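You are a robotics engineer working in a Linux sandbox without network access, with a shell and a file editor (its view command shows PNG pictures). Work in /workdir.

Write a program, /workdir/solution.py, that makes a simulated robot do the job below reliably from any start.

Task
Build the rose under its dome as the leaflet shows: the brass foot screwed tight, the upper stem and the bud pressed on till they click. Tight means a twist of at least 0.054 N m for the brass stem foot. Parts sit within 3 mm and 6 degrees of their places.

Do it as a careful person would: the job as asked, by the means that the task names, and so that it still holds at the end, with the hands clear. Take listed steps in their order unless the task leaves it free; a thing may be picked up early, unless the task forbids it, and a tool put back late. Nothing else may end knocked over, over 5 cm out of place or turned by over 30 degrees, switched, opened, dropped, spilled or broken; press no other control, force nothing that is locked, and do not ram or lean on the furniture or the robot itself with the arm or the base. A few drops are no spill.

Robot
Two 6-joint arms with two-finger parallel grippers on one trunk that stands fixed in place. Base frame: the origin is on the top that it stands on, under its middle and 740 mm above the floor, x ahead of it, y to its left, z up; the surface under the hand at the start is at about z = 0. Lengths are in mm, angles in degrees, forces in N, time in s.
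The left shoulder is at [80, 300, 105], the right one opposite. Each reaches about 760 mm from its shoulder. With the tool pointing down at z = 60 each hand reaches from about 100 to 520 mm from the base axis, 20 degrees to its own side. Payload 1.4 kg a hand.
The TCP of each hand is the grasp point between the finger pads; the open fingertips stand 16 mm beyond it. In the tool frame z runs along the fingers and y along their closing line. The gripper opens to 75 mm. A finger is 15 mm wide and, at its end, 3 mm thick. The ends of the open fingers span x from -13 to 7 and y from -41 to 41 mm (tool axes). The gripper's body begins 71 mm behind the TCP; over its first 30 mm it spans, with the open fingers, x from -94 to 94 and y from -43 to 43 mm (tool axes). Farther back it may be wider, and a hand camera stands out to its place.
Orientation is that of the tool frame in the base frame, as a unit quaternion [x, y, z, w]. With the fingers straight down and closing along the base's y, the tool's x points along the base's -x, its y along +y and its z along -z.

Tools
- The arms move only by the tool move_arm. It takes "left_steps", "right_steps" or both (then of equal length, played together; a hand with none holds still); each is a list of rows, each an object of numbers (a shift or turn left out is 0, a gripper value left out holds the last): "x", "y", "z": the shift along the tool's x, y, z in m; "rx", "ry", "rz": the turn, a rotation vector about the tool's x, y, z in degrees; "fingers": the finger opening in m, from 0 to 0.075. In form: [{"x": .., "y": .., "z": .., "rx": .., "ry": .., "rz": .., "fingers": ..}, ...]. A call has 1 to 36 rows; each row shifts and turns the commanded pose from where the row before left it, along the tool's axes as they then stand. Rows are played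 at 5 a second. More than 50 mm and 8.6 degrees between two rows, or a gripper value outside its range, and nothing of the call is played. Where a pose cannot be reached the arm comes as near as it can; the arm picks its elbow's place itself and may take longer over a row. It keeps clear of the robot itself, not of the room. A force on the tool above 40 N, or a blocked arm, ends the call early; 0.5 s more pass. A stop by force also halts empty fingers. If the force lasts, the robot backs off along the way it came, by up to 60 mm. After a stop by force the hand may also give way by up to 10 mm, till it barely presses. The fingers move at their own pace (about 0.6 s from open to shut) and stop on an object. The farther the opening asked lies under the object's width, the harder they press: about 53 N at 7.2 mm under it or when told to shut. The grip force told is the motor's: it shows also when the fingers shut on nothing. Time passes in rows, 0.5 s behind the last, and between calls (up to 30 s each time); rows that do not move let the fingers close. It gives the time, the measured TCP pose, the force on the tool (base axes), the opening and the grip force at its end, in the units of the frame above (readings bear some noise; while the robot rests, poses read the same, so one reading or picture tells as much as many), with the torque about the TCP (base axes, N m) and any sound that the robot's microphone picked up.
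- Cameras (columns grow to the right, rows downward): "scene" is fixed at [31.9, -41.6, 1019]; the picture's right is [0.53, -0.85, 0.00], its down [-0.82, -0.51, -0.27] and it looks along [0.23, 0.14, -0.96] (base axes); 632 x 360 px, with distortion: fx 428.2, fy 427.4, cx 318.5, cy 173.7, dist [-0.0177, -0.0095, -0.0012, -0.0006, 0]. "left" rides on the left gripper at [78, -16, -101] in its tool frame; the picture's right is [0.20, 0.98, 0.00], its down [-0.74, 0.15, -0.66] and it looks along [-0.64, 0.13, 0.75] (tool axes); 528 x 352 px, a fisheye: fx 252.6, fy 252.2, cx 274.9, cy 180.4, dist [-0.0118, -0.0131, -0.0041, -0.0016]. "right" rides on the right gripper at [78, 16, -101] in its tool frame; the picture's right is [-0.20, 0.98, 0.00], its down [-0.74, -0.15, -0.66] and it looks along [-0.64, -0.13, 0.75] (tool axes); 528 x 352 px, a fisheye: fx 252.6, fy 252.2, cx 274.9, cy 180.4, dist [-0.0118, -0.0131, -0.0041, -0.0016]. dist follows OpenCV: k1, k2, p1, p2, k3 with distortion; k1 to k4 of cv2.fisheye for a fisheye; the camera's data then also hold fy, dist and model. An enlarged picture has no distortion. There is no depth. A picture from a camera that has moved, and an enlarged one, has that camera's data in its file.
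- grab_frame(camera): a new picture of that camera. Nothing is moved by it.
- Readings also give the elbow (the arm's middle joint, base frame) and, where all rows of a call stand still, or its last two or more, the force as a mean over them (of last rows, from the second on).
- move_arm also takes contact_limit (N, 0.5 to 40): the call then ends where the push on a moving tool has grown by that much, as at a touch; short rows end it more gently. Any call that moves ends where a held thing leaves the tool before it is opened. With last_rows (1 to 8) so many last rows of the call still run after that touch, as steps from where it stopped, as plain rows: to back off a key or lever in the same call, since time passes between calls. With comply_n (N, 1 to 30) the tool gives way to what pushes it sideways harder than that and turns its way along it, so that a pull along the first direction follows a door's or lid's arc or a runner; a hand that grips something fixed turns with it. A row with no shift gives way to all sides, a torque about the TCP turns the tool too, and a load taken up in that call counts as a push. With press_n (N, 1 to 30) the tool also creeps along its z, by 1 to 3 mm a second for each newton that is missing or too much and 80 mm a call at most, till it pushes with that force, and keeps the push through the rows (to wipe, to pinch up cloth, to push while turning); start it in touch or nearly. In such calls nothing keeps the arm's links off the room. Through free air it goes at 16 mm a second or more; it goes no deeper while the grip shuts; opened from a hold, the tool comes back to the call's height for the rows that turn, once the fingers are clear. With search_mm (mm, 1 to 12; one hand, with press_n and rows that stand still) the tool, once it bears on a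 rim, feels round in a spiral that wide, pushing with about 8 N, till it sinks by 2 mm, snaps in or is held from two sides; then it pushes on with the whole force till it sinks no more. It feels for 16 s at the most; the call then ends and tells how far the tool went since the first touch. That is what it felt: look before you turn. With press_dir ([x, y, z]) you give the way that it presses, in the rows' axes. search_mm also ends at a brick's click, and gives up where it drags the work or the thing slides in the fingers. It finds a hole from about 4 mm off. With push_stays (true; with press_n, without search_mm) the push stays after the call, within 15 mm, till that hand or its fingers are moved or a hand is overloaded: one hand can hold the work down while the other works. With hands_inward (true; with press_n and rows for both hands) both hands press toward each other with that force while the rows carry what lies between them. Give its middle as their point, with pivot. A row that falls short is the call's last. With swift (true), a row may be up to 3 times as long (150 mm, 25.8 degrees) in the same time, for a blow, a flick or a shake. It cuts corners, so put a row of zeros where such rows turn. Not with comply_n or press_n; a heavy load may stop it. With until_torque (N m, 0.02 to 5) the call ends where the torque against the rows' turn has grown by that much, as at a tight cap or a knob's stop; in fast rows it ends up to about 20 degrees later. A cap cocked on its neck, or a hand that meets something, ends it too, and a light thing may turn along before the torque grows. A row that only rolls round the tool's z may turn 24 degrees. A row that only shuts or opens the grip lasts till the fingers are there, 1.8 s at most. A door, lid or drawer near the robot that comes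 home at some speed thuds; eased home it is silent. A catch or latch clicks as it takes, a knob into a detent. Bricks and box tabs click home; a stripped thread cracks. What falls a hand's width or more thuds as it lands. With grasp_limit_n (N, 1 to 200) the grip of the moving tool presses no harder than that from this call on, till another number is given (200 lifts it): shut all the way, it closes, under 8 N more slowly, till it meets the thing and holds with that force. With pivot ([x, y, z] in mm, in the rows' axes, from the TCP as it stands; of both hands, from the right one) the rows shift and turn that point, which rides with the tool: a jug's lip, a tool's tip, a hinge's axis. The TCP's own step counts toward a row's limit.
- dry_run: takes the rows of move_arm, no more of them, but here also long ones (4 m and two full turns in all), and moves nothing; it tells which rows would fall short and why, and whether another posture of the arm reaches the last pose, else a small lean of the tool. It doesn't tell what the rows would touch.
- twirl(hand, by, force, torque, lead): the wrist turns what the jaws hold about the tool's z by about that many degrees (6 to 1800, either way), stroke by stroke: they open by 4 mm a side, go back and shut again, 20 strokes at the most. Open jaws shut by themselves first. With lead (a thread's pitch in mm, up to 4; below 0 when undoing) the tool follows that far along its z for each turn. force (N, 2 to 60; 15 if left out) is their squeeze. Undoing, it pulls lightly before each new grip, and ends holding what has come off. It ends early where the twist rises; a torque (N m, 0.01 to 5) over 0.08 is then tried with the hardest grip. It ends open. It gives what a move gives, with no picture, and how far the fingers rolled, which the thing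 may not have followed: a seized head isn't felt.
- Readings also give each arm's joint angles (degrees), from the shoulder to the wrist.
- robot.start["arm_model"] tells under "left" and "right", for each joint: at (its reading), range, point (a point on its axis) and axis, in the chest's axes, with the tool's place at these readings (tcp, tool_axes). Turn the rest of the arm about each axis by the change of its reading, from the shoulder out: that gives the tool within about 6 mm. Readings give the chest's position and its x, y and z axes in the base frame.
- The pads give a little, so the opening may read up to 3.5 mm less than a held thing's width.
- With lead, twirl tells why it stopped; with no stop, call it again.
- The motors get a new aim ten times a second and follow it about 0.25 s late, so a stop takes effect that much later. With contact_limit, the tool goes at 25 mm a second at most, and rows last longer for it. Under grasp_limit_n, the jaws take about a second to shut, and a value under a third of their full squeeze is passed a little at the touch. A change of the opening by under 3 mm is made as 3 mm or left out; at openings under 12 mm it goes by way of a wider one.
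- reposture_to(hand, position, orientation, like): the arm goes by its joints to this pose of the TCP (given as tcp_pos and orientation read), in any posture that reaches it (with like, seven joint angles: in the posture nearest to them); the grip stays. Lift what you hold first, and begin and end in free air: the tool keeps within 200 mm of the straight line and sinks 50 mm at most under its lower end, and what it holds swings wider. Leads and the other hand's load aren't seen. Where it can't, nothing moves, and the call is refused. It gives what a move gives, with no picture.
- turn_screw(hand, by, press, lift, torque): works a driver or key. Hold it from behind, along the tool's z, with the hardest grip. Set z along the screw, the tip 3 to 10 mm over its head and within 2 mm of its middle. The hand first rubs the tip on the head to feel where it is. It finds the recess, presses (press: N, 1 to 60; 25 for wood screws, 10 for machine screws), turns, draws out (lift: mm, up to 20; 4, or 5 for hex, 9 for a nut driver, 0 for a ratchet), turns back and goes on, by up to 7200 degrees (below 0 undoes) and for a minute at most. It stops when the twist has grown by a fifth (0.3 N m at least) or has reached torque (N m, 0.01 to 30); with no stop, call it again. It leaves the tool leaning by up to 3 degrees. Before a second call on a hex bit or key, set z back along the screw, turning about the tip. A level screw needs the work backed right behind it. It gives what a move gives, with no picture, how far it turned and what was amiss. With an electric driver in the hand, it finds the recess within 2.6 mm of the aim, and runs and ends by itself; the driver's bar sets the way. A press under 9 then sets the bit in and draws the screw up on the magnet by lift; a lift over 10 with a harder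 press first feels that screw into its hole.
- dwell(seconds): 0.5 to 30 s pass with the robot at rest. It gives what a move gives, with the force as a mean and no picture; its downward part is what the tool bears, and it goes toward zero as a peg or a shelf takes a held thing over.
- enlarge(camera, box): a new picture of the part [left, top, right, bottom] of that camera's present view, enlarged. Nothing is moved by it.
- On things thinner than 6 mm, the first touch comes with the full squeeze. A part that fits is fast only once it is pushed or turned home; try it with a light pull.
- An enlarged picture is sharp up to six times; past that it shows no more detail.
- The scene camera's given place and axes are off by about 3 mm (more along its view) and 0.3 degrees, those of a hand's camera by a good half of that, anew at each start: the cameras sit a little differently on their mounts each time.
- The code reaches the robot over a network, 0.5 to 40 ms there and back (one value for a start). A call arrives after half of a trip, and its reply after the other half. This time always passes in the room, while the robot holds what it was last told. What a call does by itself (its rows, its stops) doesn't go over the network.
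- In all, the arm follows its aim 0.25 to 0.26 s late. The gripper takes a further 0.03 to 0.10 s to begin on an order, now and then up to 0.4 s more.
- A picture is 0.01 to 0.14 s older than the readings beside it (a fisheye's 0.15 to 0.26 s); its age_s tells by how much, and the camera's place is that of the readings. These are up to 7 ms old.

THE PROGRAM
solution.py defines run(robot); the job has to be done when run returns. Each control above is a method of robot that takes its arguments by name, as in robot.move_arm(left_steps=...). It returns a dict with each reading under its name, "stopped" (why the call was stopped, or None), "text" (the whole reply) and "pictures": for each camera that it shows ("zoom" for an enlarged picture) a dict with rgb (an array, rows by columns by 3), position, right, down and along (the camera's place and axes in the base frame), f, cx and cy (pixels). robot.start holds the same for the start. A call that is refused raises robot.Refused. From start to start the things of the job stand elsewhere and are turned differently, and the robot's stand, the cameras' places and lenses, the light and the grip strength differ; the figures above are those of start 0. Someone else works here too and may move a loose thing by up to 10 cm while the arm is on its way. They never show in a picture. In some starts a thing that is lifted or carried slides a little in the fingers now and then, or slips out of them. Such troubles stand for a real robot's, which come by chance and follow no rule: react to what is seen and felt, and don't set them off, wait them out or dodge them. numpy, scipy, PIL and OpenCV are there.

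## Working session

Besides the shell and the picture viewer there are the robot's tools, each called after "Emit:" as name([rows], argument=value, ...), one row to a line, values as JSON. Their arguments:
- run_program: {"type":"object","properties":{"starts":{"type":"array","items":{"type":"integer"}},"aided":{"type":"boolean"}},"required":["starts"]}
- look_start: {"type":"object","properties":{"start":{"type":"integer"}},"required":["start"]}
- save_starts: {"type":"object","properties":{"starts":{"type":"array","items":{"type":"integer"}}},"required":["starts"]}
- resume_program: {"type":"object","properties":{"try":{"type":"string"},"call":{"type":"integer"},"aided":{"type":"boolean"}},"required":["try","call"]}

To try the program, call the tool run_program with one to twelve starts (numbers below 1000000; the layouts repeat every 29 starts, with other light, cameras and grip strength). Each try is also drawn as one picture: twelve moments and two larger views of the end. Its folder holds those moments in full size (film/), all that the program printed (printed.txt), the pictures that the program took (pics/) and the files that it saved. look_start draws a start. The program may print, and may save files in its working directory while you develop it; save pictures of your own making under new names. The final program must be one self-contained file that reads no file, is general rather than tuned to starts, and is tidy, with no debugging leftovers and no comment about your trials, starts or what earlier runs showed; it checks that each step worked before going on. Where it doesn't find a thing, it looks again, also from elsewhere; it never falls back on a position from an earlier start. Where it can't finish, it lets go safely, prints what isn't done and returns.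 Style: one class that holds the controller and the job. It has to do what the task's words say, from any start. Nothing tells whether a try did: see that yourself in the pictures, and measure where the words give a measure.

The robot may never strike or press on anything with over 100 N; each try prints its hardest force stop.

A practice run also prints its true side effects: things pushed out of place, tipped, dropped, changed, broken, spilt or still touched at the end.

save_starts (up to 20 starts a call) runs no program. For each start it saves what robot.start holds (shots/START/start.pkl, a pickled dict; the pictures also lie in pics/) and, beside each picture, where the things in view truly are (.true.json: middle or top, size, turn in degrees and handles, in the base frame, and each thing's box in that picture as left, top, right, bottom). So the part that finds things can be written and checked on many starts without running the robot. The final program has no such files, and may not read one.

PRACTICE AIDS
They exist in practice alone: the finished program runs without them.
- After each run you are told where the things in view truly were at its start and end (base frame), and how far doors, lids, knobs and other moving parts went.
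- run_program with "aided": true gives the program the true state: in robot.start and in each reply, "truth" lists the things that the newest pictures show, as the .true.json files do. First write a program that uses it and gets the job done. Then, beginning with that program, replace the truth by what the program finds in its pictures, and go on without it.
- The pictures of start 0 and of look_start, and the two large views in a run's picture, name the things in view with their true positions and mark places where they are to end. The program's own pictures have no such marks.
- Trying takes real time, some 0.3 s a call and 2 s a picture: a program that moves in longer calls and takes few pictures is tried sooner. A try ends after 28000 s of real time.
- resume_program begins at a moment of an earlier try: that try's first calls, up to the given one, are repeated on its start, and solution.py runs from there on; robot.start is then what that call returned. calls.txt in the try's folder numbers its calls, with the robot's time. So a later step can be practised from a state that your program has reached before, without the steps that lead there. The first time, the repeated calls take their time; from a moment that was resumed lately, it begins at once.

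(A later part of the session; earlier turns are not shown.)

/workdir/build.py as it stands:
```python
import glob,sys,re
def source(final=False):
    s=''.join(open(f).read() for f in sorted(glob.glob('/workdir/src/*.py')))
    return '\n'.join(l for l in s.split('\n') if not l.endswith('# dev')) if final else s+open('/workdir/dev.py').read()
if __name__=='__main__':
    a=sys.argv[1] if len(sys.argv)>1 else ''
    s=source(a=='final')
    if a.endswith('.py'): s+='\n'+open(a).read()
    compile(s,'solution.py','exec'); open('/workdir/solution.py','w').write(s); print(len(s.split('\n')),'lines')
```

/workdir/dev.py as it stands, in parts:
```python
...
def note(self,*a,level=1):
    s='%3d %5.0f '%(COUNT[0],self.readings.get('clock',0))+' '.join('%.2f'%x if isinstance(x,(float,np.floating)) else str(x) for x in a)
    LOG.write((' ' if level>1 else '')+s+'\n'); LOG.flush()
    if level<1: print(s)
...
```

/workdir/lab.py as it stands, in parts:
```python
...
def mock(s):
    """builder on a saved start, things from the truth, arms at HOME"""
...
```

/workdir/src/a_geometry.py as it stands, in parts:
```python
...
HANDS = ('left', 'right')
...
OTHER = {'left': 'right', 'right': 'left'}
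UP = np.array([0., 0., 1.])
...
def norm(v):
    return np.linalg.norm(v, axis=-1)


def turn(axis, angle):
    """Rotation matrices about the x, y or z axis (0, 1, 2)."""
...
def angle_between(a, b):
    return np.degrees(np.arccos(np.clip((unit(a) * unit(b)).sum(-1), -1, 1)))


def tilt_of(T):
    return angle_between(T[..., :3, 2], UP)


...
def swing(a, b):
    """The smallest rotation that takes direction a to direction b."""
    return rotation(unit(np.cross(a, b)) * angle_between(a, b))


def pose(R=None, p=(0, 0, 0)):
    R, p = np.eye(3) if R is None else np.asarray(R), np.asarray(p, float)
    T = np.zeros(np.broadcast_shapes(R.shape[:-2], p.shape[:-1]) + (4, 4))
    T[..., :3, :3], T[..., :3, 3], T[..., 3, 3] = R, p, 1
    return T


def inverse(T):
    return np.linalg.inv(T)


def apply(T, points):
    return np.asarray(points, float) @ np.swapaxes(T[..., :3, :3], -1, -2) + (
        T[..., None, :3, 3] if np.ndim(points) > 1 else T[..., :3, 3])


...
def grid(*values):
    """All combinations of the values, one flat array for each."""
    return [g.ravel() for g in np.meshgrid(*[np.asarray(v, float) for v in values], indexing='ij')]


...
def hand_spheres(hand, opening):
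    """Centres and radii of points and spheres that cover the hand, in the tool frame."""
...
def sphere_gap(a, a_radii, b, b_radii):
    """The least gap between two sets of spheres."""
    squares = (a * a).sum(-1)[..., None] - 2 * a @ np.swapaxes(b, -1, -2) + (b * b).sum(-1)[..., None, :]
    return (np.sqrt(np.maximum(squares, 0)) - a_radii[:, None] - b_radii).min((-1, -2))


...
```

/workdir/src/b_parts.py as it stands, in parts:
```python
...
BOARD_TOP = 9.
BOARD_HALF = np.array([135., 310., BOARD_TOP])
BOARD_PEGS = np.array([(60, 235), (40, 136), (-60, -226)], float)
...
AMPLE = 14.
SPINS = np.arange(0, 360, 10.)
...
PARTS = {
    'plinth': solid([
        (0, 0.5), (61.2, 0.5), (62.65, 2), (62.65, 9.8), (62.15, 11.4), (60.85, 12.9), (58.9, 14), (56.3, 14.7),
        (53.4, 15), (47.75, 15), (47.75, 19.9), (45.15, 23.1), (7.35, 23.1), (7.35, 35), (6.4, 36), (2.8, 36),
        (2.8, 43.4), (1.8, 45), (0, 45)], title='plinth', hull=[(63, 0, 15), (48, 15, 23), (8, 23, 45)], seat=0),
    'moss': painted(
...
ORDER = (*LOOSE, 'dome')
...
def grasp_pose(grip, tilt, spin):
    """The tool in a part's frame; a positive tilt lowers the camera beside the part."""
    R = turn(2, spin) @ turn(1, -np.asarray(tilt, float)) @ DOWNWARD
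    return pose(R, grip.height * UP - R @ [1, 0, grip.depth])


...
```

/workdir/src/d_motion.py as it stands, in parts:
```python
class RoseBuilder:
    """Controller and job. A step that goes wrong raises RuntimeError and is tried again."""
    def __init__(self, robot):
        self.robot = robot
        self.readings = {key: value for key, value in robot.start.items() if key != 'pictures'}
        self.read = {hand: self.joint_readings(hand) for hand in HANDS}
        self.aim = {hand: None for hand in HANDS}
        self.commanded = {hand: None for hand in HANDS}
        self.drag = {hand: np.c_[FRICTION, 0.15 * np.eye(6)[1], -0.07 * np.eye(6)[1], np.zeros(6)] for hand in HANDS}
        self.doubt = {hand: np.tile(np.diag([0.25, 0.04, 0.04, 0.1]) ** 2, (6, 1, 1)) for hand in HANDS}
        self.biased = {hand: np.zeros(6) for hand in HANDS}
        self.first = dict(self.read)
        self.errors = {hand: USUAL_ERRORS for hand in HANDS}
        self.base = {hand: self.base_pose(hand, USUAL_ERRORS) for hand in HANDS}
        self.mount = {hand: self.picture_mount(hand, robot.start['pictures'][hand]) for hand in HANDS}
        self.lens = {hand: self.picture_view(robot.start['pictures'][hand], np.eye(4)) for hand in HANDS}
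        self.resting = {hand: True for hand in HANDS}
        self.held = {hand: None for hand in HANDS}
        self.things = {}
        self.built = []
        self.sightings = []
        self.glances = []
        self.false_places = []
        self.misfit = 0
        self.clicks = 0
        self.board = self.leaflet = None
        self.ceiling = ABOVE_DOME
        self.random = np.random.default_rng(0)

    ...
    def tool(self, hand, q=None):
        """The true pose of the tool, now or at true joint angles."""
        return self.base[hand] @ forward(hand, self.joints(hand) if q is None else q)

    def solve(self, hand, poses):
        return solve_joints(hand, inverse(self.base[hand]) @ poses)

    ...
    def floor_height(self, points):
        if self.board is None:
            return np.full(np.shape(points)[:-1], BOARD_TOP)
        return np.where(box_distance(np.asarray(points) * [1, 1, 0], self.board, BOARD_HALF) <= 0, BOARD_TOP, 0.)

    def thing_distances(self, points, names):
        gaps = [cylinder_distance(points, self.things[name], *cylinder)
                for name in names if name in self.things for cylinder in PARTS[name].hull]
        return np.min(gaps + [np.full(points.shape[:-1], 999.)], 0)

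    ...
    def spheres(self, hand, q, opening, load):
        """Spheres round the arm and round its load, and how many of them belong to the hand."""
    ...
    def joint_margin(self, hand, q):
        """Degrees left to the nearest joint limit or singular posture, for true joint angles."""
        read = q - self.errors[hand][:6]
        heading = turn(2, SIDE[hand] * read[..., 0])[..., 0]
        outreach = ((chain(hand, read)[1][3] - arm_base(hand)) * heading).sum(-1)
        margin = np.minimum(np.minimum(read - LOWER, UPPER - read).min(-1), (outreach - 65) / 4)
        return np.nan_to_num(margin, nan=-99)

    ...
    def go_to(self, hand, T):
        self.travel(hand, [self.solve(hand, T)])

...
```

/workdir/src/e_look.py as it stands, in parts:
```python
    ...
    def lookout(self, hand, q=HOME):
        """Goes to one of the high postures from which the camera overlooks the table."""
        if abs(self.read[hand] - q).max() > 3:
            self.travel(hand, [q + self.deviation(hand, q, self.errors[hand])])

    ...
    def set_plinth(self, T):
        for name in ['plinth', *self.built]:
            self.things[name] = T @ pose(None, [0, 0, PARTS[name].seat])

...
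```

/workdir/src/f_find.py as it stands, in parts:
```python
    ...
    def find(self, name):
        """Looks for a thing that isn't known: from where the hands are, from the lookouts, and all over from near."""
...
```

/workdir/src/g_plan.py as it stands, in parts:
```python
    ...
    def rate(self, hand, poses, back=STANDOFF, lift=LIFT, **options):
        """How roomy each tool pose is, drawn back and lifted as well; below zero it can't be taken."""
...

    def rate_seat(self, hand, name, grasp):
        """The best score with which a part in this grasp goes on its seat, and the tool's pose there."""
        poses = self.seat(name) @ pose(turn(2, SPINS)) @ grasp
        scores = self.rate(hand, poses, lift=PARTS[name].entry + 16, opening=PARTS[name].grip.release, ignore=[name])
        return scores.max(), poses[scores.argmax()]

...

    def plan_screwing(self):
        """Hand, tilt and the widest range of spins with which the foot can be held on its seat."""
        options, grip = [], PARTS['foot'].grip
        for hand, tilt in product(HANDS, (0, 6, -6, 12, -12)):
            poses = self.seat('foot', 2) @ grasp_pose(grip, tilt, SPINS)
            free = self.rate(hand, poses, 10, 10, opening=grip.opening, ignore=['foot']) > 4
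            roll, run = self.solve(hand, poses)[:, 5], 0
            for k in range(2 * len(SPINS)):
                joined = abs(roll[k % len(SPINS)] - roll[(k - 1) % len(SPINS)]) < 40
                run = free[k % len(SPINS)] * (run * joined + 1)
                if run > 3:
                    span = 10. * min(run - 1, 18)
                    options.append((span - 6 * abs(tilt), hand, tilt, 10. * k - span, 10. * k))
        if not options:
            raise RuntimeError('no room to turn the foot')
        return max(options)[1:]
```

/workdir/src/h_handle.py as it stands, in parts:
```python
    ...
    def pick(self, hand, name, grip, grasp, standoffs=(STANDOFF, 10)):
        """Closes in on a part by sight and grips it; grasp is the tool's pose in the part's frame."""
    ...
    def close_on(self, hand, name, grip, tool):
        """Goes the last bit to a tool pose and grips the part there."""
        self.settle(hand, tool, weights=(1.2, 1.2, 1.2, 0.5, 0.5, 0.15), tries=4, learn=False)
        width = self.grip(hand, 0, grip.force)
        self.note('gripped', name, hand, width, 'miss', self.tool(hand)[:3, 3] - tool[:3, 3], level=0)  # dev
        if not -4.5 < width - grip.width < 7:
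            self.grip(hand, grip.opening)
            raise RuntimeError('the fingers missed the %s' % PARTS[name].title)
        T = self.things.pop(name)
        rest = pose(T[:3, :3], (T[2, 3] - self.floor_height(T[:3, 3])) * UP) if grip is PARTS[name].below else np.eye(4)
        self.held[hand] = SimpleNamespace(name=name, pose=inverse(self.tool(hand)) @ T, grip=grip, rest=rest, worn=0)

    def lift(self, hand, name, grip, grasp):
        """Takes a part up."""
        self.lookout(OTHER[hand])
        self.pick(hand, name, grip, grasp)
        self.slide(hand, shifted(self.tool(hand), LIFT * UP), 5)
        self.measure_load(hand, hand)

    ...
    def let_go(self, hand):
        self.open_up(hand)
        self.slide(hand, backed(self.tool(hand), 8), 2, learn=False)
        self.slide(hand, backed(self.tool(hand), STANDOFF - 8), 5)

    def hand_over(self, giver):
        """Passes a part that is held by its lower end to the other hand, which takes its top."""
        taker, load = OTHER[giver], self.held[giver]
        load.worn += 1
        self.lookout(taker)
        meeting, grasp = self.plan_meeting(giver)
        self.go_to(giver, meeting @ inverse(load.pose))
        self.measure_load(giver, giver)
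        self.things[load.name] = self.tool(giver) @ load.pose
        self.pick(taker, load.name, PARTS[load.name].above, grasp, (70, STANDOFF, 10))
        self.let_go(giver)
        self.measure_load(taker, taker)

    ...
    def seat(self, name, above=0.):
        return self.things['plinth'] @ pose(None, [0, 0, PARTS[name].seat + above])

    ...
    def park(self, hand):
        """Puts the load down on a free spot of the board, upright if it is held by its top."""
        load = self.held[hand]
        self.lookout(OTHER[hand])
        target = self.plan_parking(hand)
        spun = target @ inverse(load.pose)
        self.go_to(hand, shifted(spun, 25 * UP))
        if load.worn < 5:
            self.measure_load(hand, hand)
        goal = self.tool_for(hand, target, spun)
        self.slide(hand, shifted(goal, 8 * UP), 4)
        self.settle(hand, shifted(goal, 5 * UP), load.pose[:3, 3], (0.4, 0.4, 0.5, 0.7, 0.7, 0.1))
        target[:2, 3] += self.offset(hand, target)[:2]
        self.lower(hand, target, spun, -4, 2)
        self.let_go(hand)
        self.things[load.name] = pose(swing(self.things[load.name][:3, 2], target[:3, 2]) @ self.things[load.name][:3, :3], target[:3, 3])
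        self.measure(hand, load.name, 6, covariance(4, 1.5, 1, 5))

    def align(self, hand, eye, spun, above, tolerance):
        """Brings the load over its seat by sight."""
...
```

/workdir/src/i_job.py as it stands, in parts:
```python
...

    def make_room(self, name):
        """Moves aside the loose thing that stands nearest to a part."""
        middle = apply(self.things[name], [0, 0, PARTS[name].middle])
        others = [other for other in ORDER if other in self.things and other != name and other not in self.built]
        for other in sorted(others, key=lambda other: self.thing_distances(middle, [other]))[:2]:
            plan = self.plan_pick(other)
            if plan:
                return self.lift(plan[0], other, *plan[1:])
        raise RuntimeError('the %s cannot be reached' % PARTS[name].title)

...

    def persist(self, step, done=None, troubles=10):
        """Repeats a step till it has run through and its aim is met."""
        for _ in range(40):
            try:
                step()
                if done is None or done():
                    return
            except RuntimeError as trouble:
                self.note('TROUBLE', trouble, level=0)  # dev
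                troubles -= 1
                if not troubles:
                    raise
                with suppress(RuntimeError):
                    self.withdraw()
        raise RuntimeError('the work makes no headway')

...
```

```bash
cd /workdir && python - <<'E'
p='src/g_plan.py'; s=open(p).read()
a=s.index("    def rate_seat("); z=s.index("    def plan_screwing(")
new='''    def rate_seat(self, hand, name, grasp, ignore=()):
        """The best score with which a part in this grasp goes on its seat, and the tool's pose there."""
        shape, poses = PARTS[name], self.seat(name) @ pose(turn(2, SPINS)) @ grasp
        scores = self.rate(hand, poses, lift=shape.entry + 16, opening=shape.grip.release, ignore=[name, *ignore])
        return scores.max(), poses[scores.argmax()]

    def plan_pick(self, name, T, ignore=()):
        """The best way to take a part at pose T.

        It is direct if an upright part can then go on its seat, or another one can be handed over."""
        shape, plans, upright = PARTS[name], [], tilt_of(T) < 45
        if upright:
            ways = [(shape.grip, shape.tilts, True), (shape.grip, (-24, -12, 0, 24, 36, 48), False)]
        else:
            ways = [(shape.below, np.arange(-75, -256, -10), True), (shape.grip, np.arange(50, 311, 10), False)]
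        for hand, (grip, tilts, direct) in product(HANDS, ways):
            spins = SPINS[::6] if name == 'leaf' else SPINS if upright else np.arange(0, 360, 4)
            grasps = grasp_pose(grip, *grid(tilts, spins))
            poses, scores = T @ grasps, np.full(len(grasps), -99.)
            down = poses[:, 2, 2] < -0.25
            scores[down] = self.rate(hand, poses[down], opening=grip.opening, ignore=[name, *ignore])
            scores = scores.reshape(len(tilts), -1)
            for rank, tilt in enumerate(tilts):
                if name == 'leaf' and tilt:
                    scores[rank, ::2] = -99
                k = rank * len(spins) + scores[rank].argmax()
                score = scores.flat[k]
                if upright and direct and score > 0:
                    score = min(score, self.rate_seat(hand, name, grasps[k], ignore)[0])
                cost = 1.8 * rank if upright and direct else 0.08 * angle_between(poses[k, :3, 2], -UP)
                worth = min(score, AMPLE) + 0.1 * score - cost + 30 * (score > 0) * (1 + direct)
                plans.append(SimpleNamespace(name=name, hand=hand, grip=grip, grasp=grasps[k], score=score, worth=worth,
                                             direct=direct and score > 0))
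                plans[-1].tilt = tilt  # dev
        return max(plans, key=lambda plan: plan.worth)

    def free_spots(self, name):
        """Places on the board for a part, and how much room it has at each."""
        x, y = grid(np.arange(-110, 111, 22), np.arange(-286, 287, 22))
        radius, local = max(PARTS[name].radius, 25), np.c_[x, y]
        inside = (abs(local) < BOARD_HALF[:2] - radius - 12).all(1)
        inside &= norm(local[:, None] - BOARD_PEGS).min(1) > radius + 12
        spots = apply(self.board, np.c_[local, np.full(len(x), BOARD_TOP)][inside])
        gaps = self.thing_distances(spots + 10 * UP, set(self.things) - {name}) - radius
        return spots[gaps > 10], gaps[gaps > 10]

    def plan_parking(self, hand):
        """A pose on the board for the load, best a near one from which the work can go on."""
        load, best = self.held[hand], (-np.inf, None)
        spots, gaps = self.free_spots(load.name)
        poses = pose(turn(2, SPINS[::3]), spots[:, None]) @ load.rest
        scores = self.rate(hand, poses.reshape(-1, 4, 4) @ inverse(load.pose), opening=load.grip.release)
        scores = scores.reshape(len(spots), -1)
        scores = np.where(scores > 0, np.minimum(scores, AMPLE) + self.random.uniform(0, 2, scores.shape), -999)
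        worth = scores.max(1) + 0.15 * np.minimum(gaps, 50) - 0.02 * norm(spots - self.tool(hand)[:3, 3])
        if load.name == 'dome':
            worth += 0.1 * np.minimum(norm(spots - self.things['plinth'][:3, 3]), 260)
        order = np.argsort(-worth - self.random.uniform(0, 5, len(spots)))
        for k in order[worth[order] > -500][:20]:
            T = poses[k, scores[k].argmax()]
            onward = self.plan_pick(load.name, T)
            best = max(best, (worth[k] + onward.worth, T), key=lambda item: item[0])
            if onward.direct and onward.score > 10:
                break
        if best[1] is None:
            raise RuntimeError('no place to put the %s down' % PARTS[load.name].title)
        self.note('parking', load.name, best[1][:3, 3], best[0])  # dev
        return best[1]

    def plan_meeting(self, giver, count=12000):
        """A low pose for the load at which the other hand can take it from its top, and that hand's grasp."""
        taker, load = OTHER[giver], self.held[giver]
        grip = PARTS[load.name].above
        tilts, spins = grid((0, 12, 24), SPINS[::6] if load.name == 'leaf' else SPINS[::2])
        grasps = grasp_pose(grip, tilts, spins)
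        mine, theirs = hand_spheres(giver, load.grip.release), hand_spheres(taker, grip.opening)
        apart = sphere_gap(apply(inverse(load.pose), mine[0]), mine[1], apply(grasps, theirs[0]), theirs[1])
        attitudes = Rotation.from_quat(self.random.normal(size=(count, 4))).as_matrix()
        attitudes *= np.where(attitudes[:, 2:, 2:] > 0, [1, -1, -1], 1)
        giving = pose(attitudes, self.random.uniform([170, -220, 55], [420, 220, 200], (count, 3)))
        room = self.rate(giver, giving, 50, 10, opening=load.grip.release) - 6
        m, k = [a.astype(int) for a in grid(np.flatnonzero(room > 0), np.flatnonzero(apart > min(8, apart.max() - 1)))]
        taking = giving[m] @ load.pose @ grasps[k]
        q = self.solve(taker, taking)
        worth = 0.5 * np.minimum(apart[k], 20) - 0.06 * giving[m, 2, 3] - 0.25 * tilts[k]
        score = np.minimum(room[m], 2.5 * self.joint_margin(taker, q) - 15)
        few = np.argsort(-np.where(score > 0, worth + np.minimum(score, AMPLE), -999))[:1000]
        arms = self.spheres(giver, self.solve(giver, giving[m[few]]), 30, None), self.spheres(taker, q[few], 30, None)
        gap = sphere_gap(*[a for centres, radii, _ in arms for a in (centres[:, radii > 20], radii[radii > 20])])
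        score = np.fmin(np.minimum(score[few], self.rate(taker, taking[few], 70, 10, opening=grip.opening) - 6), gap - 10)
        best = few[np.where(score > 0, np.minimum(score, AMPLE) + worth[few], -999).argmax()]
        self.note('meeting', load.name, giving[m[best], :3, 3], 'tilt', tilts[k[best]], 'apart', apart[k[best]], 'n', (score > 0).sum(), score[few == best])  # dev
        if score.max() <= 0:
            raise RuntimeError('the hands have no place to meet')
        return giving[m[best]], grasps[k[best]]

'''
s=s[:a]+new+s[z:]; open(p,'w').write(s)
p='src/h_handle.py'; s=open(p).read()
s=s.replace('''        rest = pose(T[:3, :3], (T[2, 3] - self.floor_height(T[:3, 3])) * UP) if grip is PARTS[name].below else np.eye(4)
''','''        rest, axis = np.eye(4), T[:3, :3] @ [0, 0, PARTS[name].middle]
        if tilt_of(T) > 45 and not self.held[OTHER[hand]]:
            lowest = (PARTS[name].patches @ T[2, :3]).min()
            rest = pose(T[:3, :3], [-axis[0], -axis[1], -lowest])
''')
s=s.replace('''    def lift(self, hand, name, grip, grasp):
        """Takes a part up."""
        self.lookout(OTHER[hand])
        self.pick(hand, name, grip, grasp)
''','''    def lift(self, plan):
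        """Takes a part up."""
        hand = plan.hand
        self.note('lift', plan.name, hand, 'tilt', plan.tilt, 'score', plan.score, 'direct', plan.direct, level=0)  # dev
        self.lookout(OTHER[hand])
        self.pick(hand, plan.name, plan.grip, plan.grasp)
''')
s=s.replace('''        meeting, grasp = self.plan_meeting(giver)
        self.go_to(giver, meeting @ inverse(load.pose))
''','''        giving, grasp = self.plan_meeting(giver)
        self.go_to(giver, giving)
''')
s=s.replace('''        self.let_go(hand)
        self.things[load.name] = pose(swing(self.things[load.name][:3, 2], target[:3, 2]) @ self.things[load.name][:3, :3], target[:3, 3])
''','''        self.let_go(hand)
        R = self.things[load.name][:3, :3]
        self.things[load.name] = pose(swing(R[:, 2], target[:3, 2]) @ R, target[:3, 3])
        self.parked.add(load.name)
''')
open(p,'w').write(s)
p='src/i_job.py'; s=open(p).read()
a=s.index("    def make_room("); z=s.index("    def persist(")
s=s[:a]+'''    def fetch(self, name):
        """Takes a part up, or first a loose thing that is in its way."""
        self.find(name)
        T = self.things[name]
        plan = self.plan_pick(name, T)
        if plan.score <= 0 or (name in self.parked and not plan.direct):
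            for other in set(ORDER) & set(self.things) - {name, *self.built}:
                if self.plan_pick(name, T, [other]).worth > plan.worth + 20:
                    aside = self.plan_pick(other, self.things[other])
                    if aside.score > 0:
                        return self.lift(aside)
        if plan.score < -16:
            raise RuntimeError('the %s cannot be reached' % PARTS[name].title)
        self.lift(plan)

    def advance(self, name):
        """Takes the next step toward having a part on its seat, from whatever state the work is in."""
        hand = next((hand for hand in HANDS if self.held[hand]), None)
        load = hand and self.held[hand]
        self.find('plinth')
        if not load or load.name != 'dome':
            self.find('dome')
        if not load:
            return self.fetch(name)
        if load.name == name and load.worn < 3:
            if load.grip is PARTS[name].below:
                return self.hand_over(hand)
            score, spun = self.rate_seat(hand, name, inverse(load.pose))
            if load.grip is PARTS[name].grip and tilt_of(load.rest) < 45 and score > 0:
                return self.mount_load(hand, spun)
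        load.worn += 1
        self.park(hand)

'''+s[z:]
open(p,'w').write(s)
p='src/d_motion.py'; s=open(p).read()
s=s.replace("        self.built = []\n","        self.built = []\n        self.parked = set()\n"); open(p,'w').write(s)
E
cat > tmp/plans.py <<'E'
exec(open('/workdir/lab.py').read())
import time
msgs=[]
RoseBuilder.note=lambda self,*a,level=1: msgs.append(a)
def lift(b,p):
    h,n=p.hand,p.name; T=b.things.pop(n); rest=np.eye(4); axis=T[:3,:3]@[0,0,PARTS[n].middle]
    if tilt_of(T)>45: rest=pose(T[:3,:3],[-axis[0],-axis[1],-(PARTS[n].patches@T[2,:3]).min()])
    b.held[h]=SimpleNamespace(name=n,pose=inverse(p.grasp),grip=p.grip,rest=rest,worn=0); out.append('| %s:%s t%d %.0f%s'%(n,h[0],p.tilt,p.score,'' if p.direct else '*'))
def hand_over(b,h):
    n=b.held[h].name; b.held[h].worn+=1; M,G=b.plan_meeting(h); m=msgs[-1]; out.append('meet(%d,%d,%d) t%d a%d n%d s%.0f'%(*m[2],m[4],m[6],m[8],m[9][0]))
    b.held[h]=None; b.held[OTHER[h]]=SimpleNamespace(name=n,pose=inverse(G),grip=PARTS[n].above,rest=np.eye(4),worn=0)
def park(b,h):
    n=b.held[h].name; b.things[n]=b.plan_parking(h); b.held[h]=None; b.parked.add(n); out.append('park(%d,%d)'%tuple(b.things[n][:2,3]))
def mount_load(b,h,spun):
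    b.built.append(b.held[h].name); b.held[h]=None; b.set_plinth(b.things['plinth'])
RoseBuilder.lift,RoseBuilder.hand_over,RoseBuilder.park,RoseBuilder.mount_load=lift,hand_over,park,mount_load
def plan_all(b):
    global out; out=[]
    for n in ORDER:
        if n not in b.things: b.built.append(n); b.set_plinth(b.things['plinth']); continue
        try:
            for it in range(14):
                b.advance(n)
                if n in b.built: break
            else: out.append('LOOP'); break
            if n=='foot': h,tilt,lo,hi=b.plan_screwing(); out.append('screw %s t%d %d'%(h[0],tilt,hi-lo))
        except RuntimeError as e: out.append('FAIL %s'%e); break
    return ' '.join(out)
if __name__=='__main__':
  for s in map(int,sys.argv[1:]):
    t0=time.time(); r=plan_all(mock(s)); print(s,'%.0fs'%(time.time()-t0),r,flush=True)
E
python tmp/plans.py 0 1 2 3 4 5 6 7 > tmp/o1.txt 2>&1 & python tmp/plans.py 8 9 10 11 12 13 14 > tmp/o2.txt 2>&1; wait; cat tmp/o1.txt tmp/o2.txt
```

```text
0 7s | moss:l t0 15 | foot:r t-125 14 meet(322,-202,121) t0 a23 n141 s14 park(383,365) | foot:l t0 26 screw r t0 150 | leaf:l t6 19 | stem:r t-255 19 meet(276,21,145) t12 a7 n178 s15 park(294,300) | stem:l t12 28 | cup:l t18 30 | bud:l t18 23 | dome:r t53 29
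1 8s | moss:r t0 15 | foot:l t-75 24 meet(309,58,69) t0 a20 n499 s14 park(306,-284) | foot:r t0 25 screw r t0 180 | leaf:l t12 3 | stem:r t-85 8 meet(389,8,72) t0 a10 n375 s12 park(308,177) | stem:l t18 25 | cup:l t24 29 | bud:l t24 25 | dome:r t53 29
2 1s | moss:l t0 15 | leaf:l t6 21 | cup:l t18 29 | bud:l t18 23 | dome:l t53 28
3 8s | moss:l t0 15 | foot:l t-255 27 meet(201,120,107) t0 a19 n176 s15 park(361,-247) | foot:r t0 22 screw r t0 180 | leaf:l t6 14 | stem:r t-255 19 meet(199,67,66) t12 a7 n278 s17 park(246,275) | stem:l t12 24 | cup:l t18 28 | bud:l t18 20 | dome:r t53 29
4 8s | moss:l t0 15 | foot:r t-255 24 meet(318,138,56) t0 a19 n520 s14 park(274,82) | foot:r t0 21 screw r t0 180 | leaf:l t12 11 | stem:l t90 21* park(297,162) | stem:l t-255 16 meet(268,17,108) t12 a7 n372 s15 park(340,-292) | stem:r t12 25 | cup:r t18 21 | bud:l t24 29 | dome:r t53 29
5 7s | moss:l t0 15 | foot:r t-255 8 meet(318,138,56) t0 a20 n534 s15 park(295,65) | foot:r t0 21 screw r t0 180 | leaf:l t12 8 | stem:r t-245 24 meet(329,149,85) t0 a8 n431 s14 park(222,194) | stem:l t18 25 | cup:r t18 19 | bud:l t24 28 | dome:r t53 29
6 7s | moss:r t0 15 | foot:r t-245 18 meet(341,184,83) t0 a22 n438 s14 park(333,172) | foot:l t12 29 screw r t0 130 | leaf:l t12 3 | stem:r t-85 22 meet(276,-148,109) t0 a10 n371 s14 park(268,197) | stem:l t18 25 | cup:l t24 29 | bud:r t18 23 | dome:r t53 23
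7 6s | moss:l t0 15 | foot:l t-255 28 meet(347,82,57) t0 a19 n250 s14 park(428,-314) | foot:r t0 24 screw r t0 180 | leaf:l t36 3* | stem:r t-85 25 meet(234,-168,88) t0 a10 n413 s13 park(252,170) | stem:l t18 28 | cup:r t18 28 | bud:l t24 29 | dome:r t53 28
8 4s | moss:l t0 15 | leaf:l t12 24 | stem:r t-115 24 meet(277,-152,128) t0 a16 n237 s11 park(238,261) | stem:l t12 23 | cup:l t18 28 | bud:l t18 20 | dome:r t53 29
9 7s | moss:l t0 15 | foot:r t-255 20 meet(271,-13,75) t0 a20 n450 s17 park(252,182) | foot:l t0 24 screw l t0 180 | leaf:l t6 15 | stem:l t-85 14 meet(260,170,82) t0 a10 n202 s14 park(340,-214) | stem:r t18 29 | cup:l t18 29 | bud:l t18 21 | dome:l t53 27
10 9s | moss:l t0 15 | foot:l t90 21* park(254,264) | foot:l t-95 24 meet(263,198,70) t0 a24 n333 s15 park(264,-104) | foot:r t0 15 screw l t0 180 | leaf:l t6 18 | stem:r t-85 26 meet(309,-173,57) t0 a10 n323 s14 park(272,292) | stem:l t12 27 | cup:l t18 30 | bud:l t18 22 | dome:l t53 27
11 7s | moss:l t0 15 | foot:r t-95 30 meet(310,-163,95) t0 a25 n430 s14 park(280,277) | foot:l t12 28 screw l t6 180 | leaf:l t12 7 | stem:r t-95 21 meet(243,-146,88) t0 a14 n319 s14 park(346,269) | stem:l t18 27 | cup:l t24 30 | bud:l t24 28 | dome:l t61 29
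12 8s | moss:r t0 15 | foot:l t-245 10 meet(267,-65,73) t0 a21 n256 s13 park(242,-295) | foot:r t0 23 screw r t0 180 | leaf:l t12 19 | stem:r t80 10* park(260,-221) | stem:r t-75 22 meet(409,53,58) t12 a8 n126 s12 park(295,209) | stem:l t18 30 | cup:l t18 15 | bud:l t-175 30 FAIL the hands have no place to meet
13 8s | moss:r t0 15 | foot:r t-105 23 meet(312,-129,91) t0 a26 n441 s12 park(255,106) | foot:r t0 17 screw r t0 180 | leaf:l t0 24* park(277,105) | leaf:r t12 26 | stem:r t-85 21 meet(414,23,77) t0 a10 n495 s12 park(299,103) | stem:r t12 23 | cup:r t12 16 | bud:r t24 30 | dome:r t53 29
14 9s | moss:l t0 15 | dome:l t53 30 park(356,-170) | foot:r t70 7* park(218,-236) | foot:r t-95 24 meet(316,20,126) t0 a23 n383 s14 park(378,248) | foot:l t0 28 screw r t0 180 | leaf:l t6 22 | stem:r t60 10* park(219,-227) | stem:r t-85 21 meet(249,-163,57) t0 a10 n409 s12 park(246,292) | stem:l t12 26 | cup:l t12 14 | bud:l t18 24 | dome:l t53 30
```

```bash
cd /workdir && python - <<'E'
p='src/g_plan.py'; s=open(p).read()
s=s.replace("""        attitudes *= np.where(attitudes[:, 2:, 2:] > 0, [1, -1, -1], 1)
        giving = pose(attitudes, self.random.uniform([170, -220, 55], [420, 220, 200], (count, 3)))
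""","""        attitudes *= np.where(attitudes[:, 2:, 2:] > 0.2, [1, -1, -1], 1)
        places = self.random.uniform(size=(count, 3)) ** [1, 1, 1.7]
        giving = pose(attitudes, [170, -220, 55] + places * [270, 440, 260])
""")
s=s.replace("""        worth = scores.max(1) + 0.15 * np.minimum(gaps, 50) - 0.02 * norm(spots - self.tool(hand)[:3, 3])
        if load.name == 'dome':
            worth += 0.1 * np.minimum(norm(spots - self.things['plinth'][:3, 3]), 260)
""","""        worth = scores.max(1) - 0.02 * norm(spots - self.tool(hand)[:3, 3])
        worth += 0.3 * np.minimum(gaps, 150) if load.name == 'dome' else 0.15 * np.minimum(gaps, 50)
""")
open(p,'w').write(s)
E
python tmp/plans.py 12 > tmp/o1.txt 2>&1 & python tmp/plans.py 14 > tmp/o2.txt 2>&1; wait; cat tmp/o1.txt tmp/o2.txt; python build.py
```

```text
12 7s | moss:r t0 15 | foot:l t-245 10 meet(260,55,109) t0 a21 n258 s14 park(242,-295) | foot:r t0 23 screw r t0 180 | leaf:l t12 19 | stem:r t80 10* park(260,-221) | stem:r t-75 22 meet(328,114,83) t12 a8 n122 s12 park(317,209) | stem:l t18 30 | cup:l t18 15 | bud:l t-175 30 meet(428,-66,252) t24 a18 n3 s8 park(330,-296) | bud:r t18 20 | dome:r t53 30
14 6s | moss:l t0 15 | dome:l t53 30 park(356,-60) | foot:r t-135 5 meet(319,-98,184) t0 a24 n81 s10 park(202,204) | foot:l t0 25 screw r t0 130 | leaf:l t6 22 | stem:r t-85 21 meet(283,-188,55) t0 a10 n159 s15 park(224,314) | stem:l t12 26 | cup:l t12 14 | bud:l t18 24 | dome:r t53 30
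2103 lines
```

Emit:
run_program(starts=[38])

```text
start 38: the program ran to its end; ended at 2086 s after 964 calls; force stops 0; side effects: none; picture: runs/040_start38/film.png
truly, at the start (base frame, mm): round plinth middle [310.0, 50.0, 32.0], turned -90.0 degrees; moss ring middle [269.0, 157.0, 15.0], turned -178.0 degrees; leaf trio middle [240.0, 292.0, 16.0], turned -165.0 degrees; petal cup middle [416.0, 207.0, 23.0], turned 75.0 degrees; clear dome middle [412.0, -85.0, 100.0], turned -90.0 degrees; brass stem foot middle [292.0, -71.0, 16.0], turned 132.0 degrees; inner bud middle [334.0, 282.0, 29.0], turned -89.0 degrees; rose dome board middle [340.0, 50.0, 9.0], turned -90.0 degrees; rose dome leaflet middle [607.0, 55.0, 133.0], turned -91.0 degrees; kraft stock box middle [688.0, 404.0, 23.0], turned -88.0 degrees; kraft stock box middle [688.0, 496.0, 23.0], turned -94.0 degrees; kraft stock box middle [688.0, 588.0, 23.0], turned -87.0 degrees
truly, at the end (base frame, mm): round plinth middle [310.0, 57.0, 32.0], turned -96.0 degrees; moss ring middle [310.0, 57.0, 38.0], turned 168.0 degrees; leaf trio middle [303.0, 54.0, 88.0], turned -162.0 degrees; petal cup middle [310.0, 57.0, 133.0], turned 51.0 degrees; clear dome middle [309.0, 58.0, 115.0], turned -89.0 degrees; brass stem foot middle [310.0, 57.0, 73.0], turned -25.0 degrees; upper stem middle [310.0, 57.0, 114.0], turned -54.0 degrees; inner bud middle [310.0, 57.0, 147.0], turned -132.0 degrees; rose dome board middle [340.0, 50.0, 9.0], turned -90.0 degrees
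878 gripped foot left 17.80 miss [-0.34 -0.69 -0.3 ]
412   899 stroke 3 height 2.39 tight False
418   916 gripped foot left 17.00 miss [ 0.5   0.18 -0.42]
426   936 stroke 4 height 1.90 tight False
432   953 gripped foot left 17.00 miss [0.04 0.13 0.41]
440   974 stroke 5 height 1.37 tight False
446   990 gripped foot left 17.00 miss [-0.25  0.37  0.73]
454  1011 stroke 6 height 0.82 tight False
461  1029 gripped foot left 17.00 miss [0.43 0.32 0.05]
469  1050 stroke 7 height 0.18 tight False
478  1074 gripped foot left 17.00 miss [-0.02  0.7  -0.02]
486  1094 stroke 8 height -0.10 tight False
492  1111 gripped foot left 17.00 miss [-0.15 -0.13 -0.23]
500  1132 stroke 9 height -0.05 tight False
506  1148 gripped foot left 18.20 miss [-0.12  0.4  -0.45]
514  1169 stroke 10 height -0.06 tight False
523  1192 gripped foot left 18.20 miss [-0.47 -0.51  0.2 ]
527  1211 STOP left stopped in row 11 (left hand): the held thing left the tool; the commanded pose is now the measured one [ 49.42  24.15  88.83  65.89  84.6  -50.22] aim [ 49.57  22.25  90.82  66.46  85.34 -58.35]
528  1212 TROUBLE the left arm was stopped: stopped in row 11 (left hand): the held thing left the tool; the commanded pose is now the measured one
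531  1220 screwing left 0 250.00 430.00
545  1246 stroke 0 height -1.29 tight False
551  1260 gripped foot left 18.20 miss [-0.08 -0.37 -0.31]
559  1279 stroke 1 height 0.26 tight True
565  1293 lift leaf left tilt 6 score 15.63 direct True
578  1322 gripped leaf left 13.20 miss [-0.01 -0.1   1.03]
614  1386 lowered leaf 3.38
620  1394 seated leaf [-0.12 -0.47  0.51] 0.45
628  1411 lift stem right tilt -85 score 20.75 direct True
651  1457 gripped stem right 12.50 miss [ 0.51 -0.33 -0.06]
671  1501 TROUBLE the upper stem is not where it was
697  1567 gripped stem left 16.10 miss [-0.64  0.2  -0.17]
728  1632 lift stem left tilt 12 score 24.49 direct True
740  1655 gripped stem left 15.60 miss [-0.21 -0.36 -0.58]
761  1692 lowered stem 1.10
781  1728 lift cup left tilt 18 score 29.04 direct True
796  1759 gripped cup left 58.10 miss [-0.47 -0.61 -0.12]
818  1801 lowered cup 0.12
824  1810 seated cup [ 0.65 -0.78 -1.51] 1.28
830  1820 lift bud left tilt 18 score 20.47 direct True
848  1860 gripped bud left 36.50 miss [-1.21  0.43 -0.3 ]
875  1914 lowered bud 0.27
891  1943 lift dome left tilt 53 score 28.81 direct True
905  1972 gripped dome left 22.80 miss [-0.79 -0.55 -0.8 ]
952  2058 lowered dome 0.16
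958  2067 seated dome [-0.92 -0.32  0.54] 0.35
```

View /workdir/runs/040_start38/film.png

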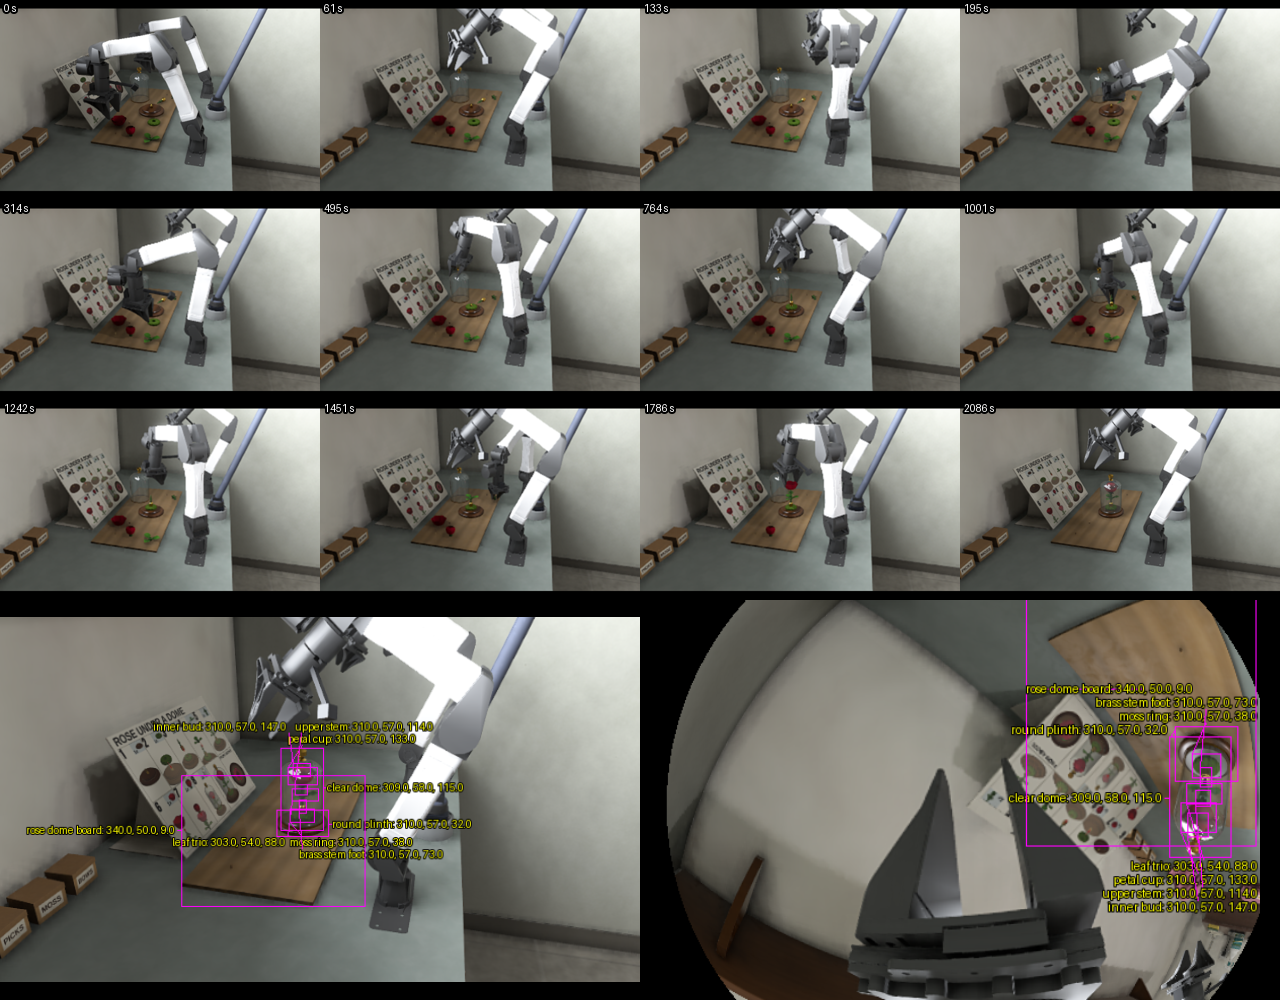

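```bash
cd /workdir; grep -v "^  *[0-9]* *[0-9]* option" runs/040_start38/dev.log | grep -v option | cut -c1-170 | awk '$1<345' | head -130
```

```text
  16    36 calibration 1 spots 1 cost 1.26 max 0.08 [-0.02  3.88 -1.52] [-0. -0.  0.] [316.12  48.21]
  19    44 calibration 2 spots 1 cost 3.43 max 1.20 [-0.47  3.5  -2.86] [0. 0. 0.] [313.24  44.4 ]
  22    52 calibration 3 spots 1 cost 5.07 max 1.36 [-0.13  4.23 -1.8 ] [ 0. -0. -0.] [316.09  47.07]
  26    64 calibration 4 spots 1 cost 10.59 max 2.42 [ 0.02  4.11 -1.79] [0. 0. 0.] [315.66  47.15]
  35    78 calibration 5 spots 1 cost 11.77 max 2.30 [ 0.01  4.03 -1.87] [-0.41 -0.59  1.57] [314.76  46.57]
  38    85 calibration 6 spots 1 cost 12.88 max 2.27 [ 0.05  4.   -1.9 ] [-0.52 -0.55  1.17] [313.77  47.11]
  41    94 calibration 7 spots 1 cost 14.38 max 2.29 [ 0.1   4.01 -1.9 ] [-0.73 -0.6   1.12] [313.04  47.93]
  45   106 calibration 8 spots 1 cost 14.75 max 2.29 [ 0.11  4.01 -1.9 ] [-0.8  -0.68  1.07] [312.74  48.24]
  48   119 calibration 9 spots 1 cost 16.15 max 1.95 [ 0.02  3.81 -2.  ] [-0.78 -0.69  1.06] [312.08  47.95]
  52   133 calibration 10 spots 1 cost 19.07 max 2.12 [-0.02  3.86 -1.98] [-0.79 -0.69  1.06] [312.21  48.02]
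  57   157 calibration 11 spots 1 cost 21.88 max 2.10 [-0.    3.85 -1.98] [-0.69 -0.94  0.88] [311.29  48.4 ]
  59   163 calibration 12 spots 1 cost 22.90 max 2.09 [-0.    3.85 -1.99] [-0.54 -0.96  0.76] [311.13  48.39]
 59   163 furniture [338.  48.   0.] 0.55 [512.  56.   0.] 0.66
 61   163 dome 0.51 dome left q 0.56 like 0.00 shown 1.00 [415.87 -83.65  10.76] tilt 0.04 shift [ 1.87 -1.65  1.76] turn 0.04
  67   187 watch right plinth 0.77 1.00 [1.77 0.74 0.43]
  67   187 watch right dome 0.76 1.00 [-1.94 -3.58 -0.21]
  69   191 watch right plinth 0.76 1.00 [1.93 0.77 0.43]
  69   191 watch right dome 0.74 1.00 [-1.88 -3.56 -0.02]
  71   195 calibration 13 spots 1 cost 23.80 max 2.17 [-0.16  3.87 -2.03] [-0.55 -0.96  0.77] [311.39  48.46]
  72   195 watch right plinth 0.75 1.00 [1.75 0.78 0.38]
  72   195 watch right dome 0.74 1.00 [-1.92 -3.65  0.01]
  74   200 watch right plinth 0.75 1.00 [1.71 0.75 0.59]
  74   200 watch right dome 0.73 1.00 [-1.89 -3.49 -0.01]
  76   204 watch right plinth 0.76 1.00 [1.7  0.57 0.5 ]
  76   204 watch right dome 0.74 1.00 [-1.75 -3.52 -0.23]
  78   208 watch right plinth 0.75 1.00 [1.52 0.18 0.38]
  78   208 watch right dome 0.74 1.00 [-1.75 -3.78 -0.32]
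  80   211 calibration 14 spots 1 cost 24.17 max 2.27 [-0.18  3.86 -2.1 ] [-0.54 -0.96  0.77] [311.32  48.43]
  81   211 watch right plinth 0.71 1.00 [1.62 0.34 0.51]
  81   211 watch right dome 0.74 1.00 [-1.87 -3.65 -0.15]
  83   215 watch right plinth 0.77 1.00 [1.77 0.62 0.34]
  83   215 watch right dome 0.72 1.00 [-1.7  -3.8  -0.27]
  92   242 watch left plinth 0.55 1.00 [ 2.25  1.22 -0.16]
  92   242 watch left dome 0.56 1.00 [ 0.17  4.96 -1.86]
  94   246 watch left plinth 0.56 1.00 [ 2.23  1.54 -0.36]
  94   246 watch left dome 0.52 1.00 [ 0.14  5.17 -1.44]
  96   249 watch left plinth 0.56 1.00 [ 2.21  1.67 -0.39]
  96   249 watch left dome 0.47 0.92 [ 0.1   2.55 -0.32]
  98   253 calibration 15 spots 1 cost 26.02 max 2.27 [-0.18  3.86 -2.1 ] [-0.59 -1.08  0.58] [310.7   48.73]
  99   253 watch left plinth 0.56 1.00 [ 1.11  0.84 -0.32]
  99   253 watch left dome 0.47 1.00 [ 3.57  2.21 -0.94]
 101   257 watch left plinth 0.54 1.00 [ 0.69  0.2  -0.22]
 101   257 watch left dome 0.49 0.89 [ 0.46  0.63 -0.21]
 103   261 watch left plinth 0.54 1.00 [ 0.69  0.07 -0.11]
 103   261 watch left dome 0.43 0.80 [-0.24  1.3  -0.69]
 105   264 watch left plinth 0.53 1.00 [ 0.63  0.07 -0.18]
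 105   264 watch left dome 0.41 0.65 [-2.26 -1.11  0.1 ]
 107   268 watch left plinth 0.54 1.00 [ 1.39  0.66 -0.19]
 107   268 watch left dome 0.47 0.48 [-0.98 -0.66  0.39]
 109   271 watch left plinth 0.55 1.00 [ 1.1   0.74 -0.25]
 109   271 watch left dome 0.50 0.49 [-2.06  2.66 -0.87]
 111   274 watch left plinth 0.53 1.00 [ 1.28  1.11 -0.25]
 111   274 watch left dome 0.47 0.43 [-1.66 -1.59  0.37]
 113   277 calibration 16 spots 1 cost 26.60 max 2.27 [-0.18  3.86 -2.1 ] [-0.61 -1.07  0.6 ] [310.79  48.66]
113   277 blob [428. 206.] 0.90
 114   277 watch left plinth 0.55 1.00 [ 1.54  1.09 -0.15]
 114   277 watch left dome 0.48 0.38 [-1.71 -2.09  0.41]
 116   281 watch left plinth 0.55 1.00 [ 1.69  0.94 -0.24]
 116   281 watch left dome 0.53 0.56 [-1.17  3.49 -0.73]
122   299 inspect cup left q 0.52 like 0.87 shown 1.00 [414.95 207.48  11.62] tilt 6.69 shift [-13.05   1.48  -9.38] turn 6.69
122   299 inspect cup left q 0.52 like 0.87 shown 1.00 [414.95 207.48  11.62] tilt 6.69 shift [-13.05   1.48  -9.38] turn 6.69
122   299 blob [270. 154.] 0.85
126   308 inspect moss left q 0.48 like 0.89 shown 1.00 [269.72 155.93  10.43] tilt 1.69 shift [ -0.28   1.93 -10.57] turn 1.69
126   308 inspect moss left q 0.48 like 0.89 shown 1.00 [269.72 155.93  10.43] tilt 1.69 shift [ -0.28   1.93 -10.57] turn 1.69
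126   308 blob [248. 292.] 0.65
130   319 inspect leaf left q 0.69 like 0.92 shown 1.00 [247.86 292.09   9.29] tilt 0.23 shift [ -0.14   0.09 -11.71] turn 0.23
130   319 inspect leaf left q 0.69 like 0.92 shown 1.00 [247.86 292.09   9.29] tilt 0.23 shift [ -0.14   0.09 -11.71] turn 0.23
130   319 blob [340. 278.] 0.58
134   328 inspect bud left q 0.71 like 0.91 shown 1.00 [334.21 279.45   8.69] tilt 1.58 shift [ -5.79   1.45 -12.31] turn 1.58
134   328 inspect bud left q 0.71 like 0.91 shown 1.00 [334.21 279.45   8.69] tilt 1.58 shift [ -5.79   1.45 -12.31] turn 1.58
134   328 blob [ 232. -136.] 0.27
 138   340 watch left plinth 0.54 1.00 [ 1.62  0.62 -0.25]
 138   340 watch left dome 0.54 1.00 [-1.27  4.64 -1.36]
 141   344 watch left plinth 0.57 1.00 [ 1.85  0.62 -0.04]
 141   344 watch left dome 0.53 1.00 [-1.27  3.98 -1.15]
143   349 inspect stem right q 0.76 like 0.76 shown 1.00 [ 223.18 -119.59   14.98] tilt 85.94 shift [-8.82 16.41 -6.02] turn 85.94
143   349 inspect stem right q 0.76 like 0.76 shown 1.00 [ 223.18 -119.59   14.98] tilt 85.94 shift [-8.82 16.41 -6.02] turn 85.94
143   349 blob [284. -86.] 0.24
 144   349 watch left plinth 0.55 1.00 [ 1.94  0.88 -0.17]
 144   349 watch left dome 0.52 1.00 [-0.59  3.53 -0.7 ]
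 146   355 watch left plinth 0.55 1.00 [ 2.02  0.63 -0.11]
 146   355 watch left dome 0.50 1.00 [-0.76  3.98 -0.99]
 149   359 watch left plinth 0.54 1.00 [ 1.85  0.97 -0.17]
 149   359 watch left dome 0.52 1.00 [-0.83  3.84 -0.85]
 151   363 watch left plinth 0.56 1.00 [ 1.81  1.15 -0.22]
 151   363 watch left dome 0.50 1.00 [-0.8   3.4  -0.84]
153   367 inspect foot right q 0.79 like 0.66 shown 1.00 [278.07 -95.    19.3 ] tilt 96.89 shift [-5.93 -9.   -1.7 ] turn 96.89
153   367 inspect foot right q 0.79 like 0.66 shown 1.00 [278.07 -95.    19.3 ] tilt 96.89 shift [-5.93 -9.   -1.7 ] turn 96.89
153   367 checkpoint moss 153
 154   367 watch left plinth 0.57 1.00 [ 1.61  0.83 -0.21]
 154   367 watch left dome 0.50 1.00 [-0.95  2.97 -0.58]
 156   372 watch left plinth 0.56 1.00 [ 1.67  1.02 -0.25]
 156   372 watch left dome 0.52 1.00 [-0.86  3.46 -0.83]
160   378 lift moss left tilt 0 score 16.01 direct True
 164   387 watch right plinth 0.73 1.00 [1.63 0.08 0.1 ]
 164   387 watch right dome 0.74 1.00 [-2.01 -3.74 -0.25]
166   390 measure moss left q 0.39 like 0.89 shown 1.00 [269.78 154.92   7.21] tilt 0.42 shift [-0.09 -0.91 -3.21] turn 0.42
168   394 measure moss left q 0.37 like 0.90 shown 1.00 [270.2  154.37   6.92] tilt 1.27 shift [ 0.42 -0.55 -0.29] turn 0.87
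173   405 gripped moss left 56.20 miss [-0.56  0.59 -0.14]
175   409 load moss left q 0.42 like 0.90 shown 0.80 [271.81 155.18  48.18] tilt 1.83 shift [ 0.77 -0.05 -0.5 ] turn 0.83
 176   409 watch right plinth 0.74 1.00 [ 2.62 -0.62  0.24]
 176   409 watch right dome 0.72 1.00 [-1.38 -4.51 -0.38]
 178   413 watch right plinth 0.74 1.00 [ 2.49 -0.3   0.13]
 178   413 watch right dome 0.70 1.00 [-1.46 -4.15 -0.31]
 180   416 watch right plinth 0.75 1.00 [ 2.44 -0.48  0.35]
 180   416 watch right dome 0.70 1.00 [-1.49 -4.23 -0.29]
182   420 load moss left q 0.42 like 0.87 shown 0.80 [310.58  48.16  71.89] tilt 0.14 shift [-0.25  0.18  0.4 ] turn 0.40
183   420 base 0.52 0.58 [-0.64 -0.06 -0.4 ]
183   420 offset moss [ 0.32 -0.39 40.39] 0.14
185   423 load moss left q 0.41 like 0.87 shown 0.80 [310.21  48.53  57.96] tilt 0.23 shift [-0.16  0.07  0.23] turn 0.17
186   423 base 0.51 0.57 [ 0.85 -0.47  0.31]
186   423 offset moss [-0.98  0.49 26.37] 0.23
191   433 load moss left q 0.42 like 0.86 shown 0.80 [310.8   48.2   58.53] tilt 0.27 shift [ 0.04 -0.02 -0.07] turn 0.05
192   433 base 0.51 0.58 [-0.37  0.45  0.38]
192   433 offset moss [-0.19 -0.25 26.74] 0.27
193   436   down 0 [-0.48  0.02 24.21] ft [4.6, -2.8, 1.2]
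194   438   down 0 [-0.65  0.3  20.86] ft [-1.7, 2.2, -0.8]
195   441   down 0 [-0.23 -0.14 18.52] ft [-1.3, 0.0, 1.2]
196   444   down 0 [-0.12  0.6  15.6 ] ft [0.4, -0.9, 2.4]
197   446   down 0 [-0.67  0.57 12.9 ] ft [-0.5, 0.2, 1.5]
198   448   down 0 [-0.3  -0.48  9.54] ft [5.0, -3.5, 1.1]
199   451   down 0 [ 0.45 -1.22  7.93] ft [0.6, 0.9, 0.5]
200   454   down 0 [-0.26 -0.01  5.77] ft [-0.7, 0.7, 1.3]
201   456   down 0 [ 0.2  -0.44  4.35] ft [-0.4, -0.8, 0.1]
202   459   down 0 [-0.18 -0.22  1.4 ] ft [-0.3, 0.2, 1.2]
203   461   down 0 [ 0.65 -0.03 -1.19] ft [4.2, -4.3, 1.2]
203   461 lowered moss -1.19
208   470 base 0.51 0.94 [-0.3   0.73 -0.12]
209   470 measure moss left q 0.35 like 0.74 shown 1.00 [311.3   49.62  30.69] tilt 0.26 shift [ 0.43  0.57 -0.85] turn 0.38
209   470 seated moss [ 0.43  0.57 -0.85] 0.38
```

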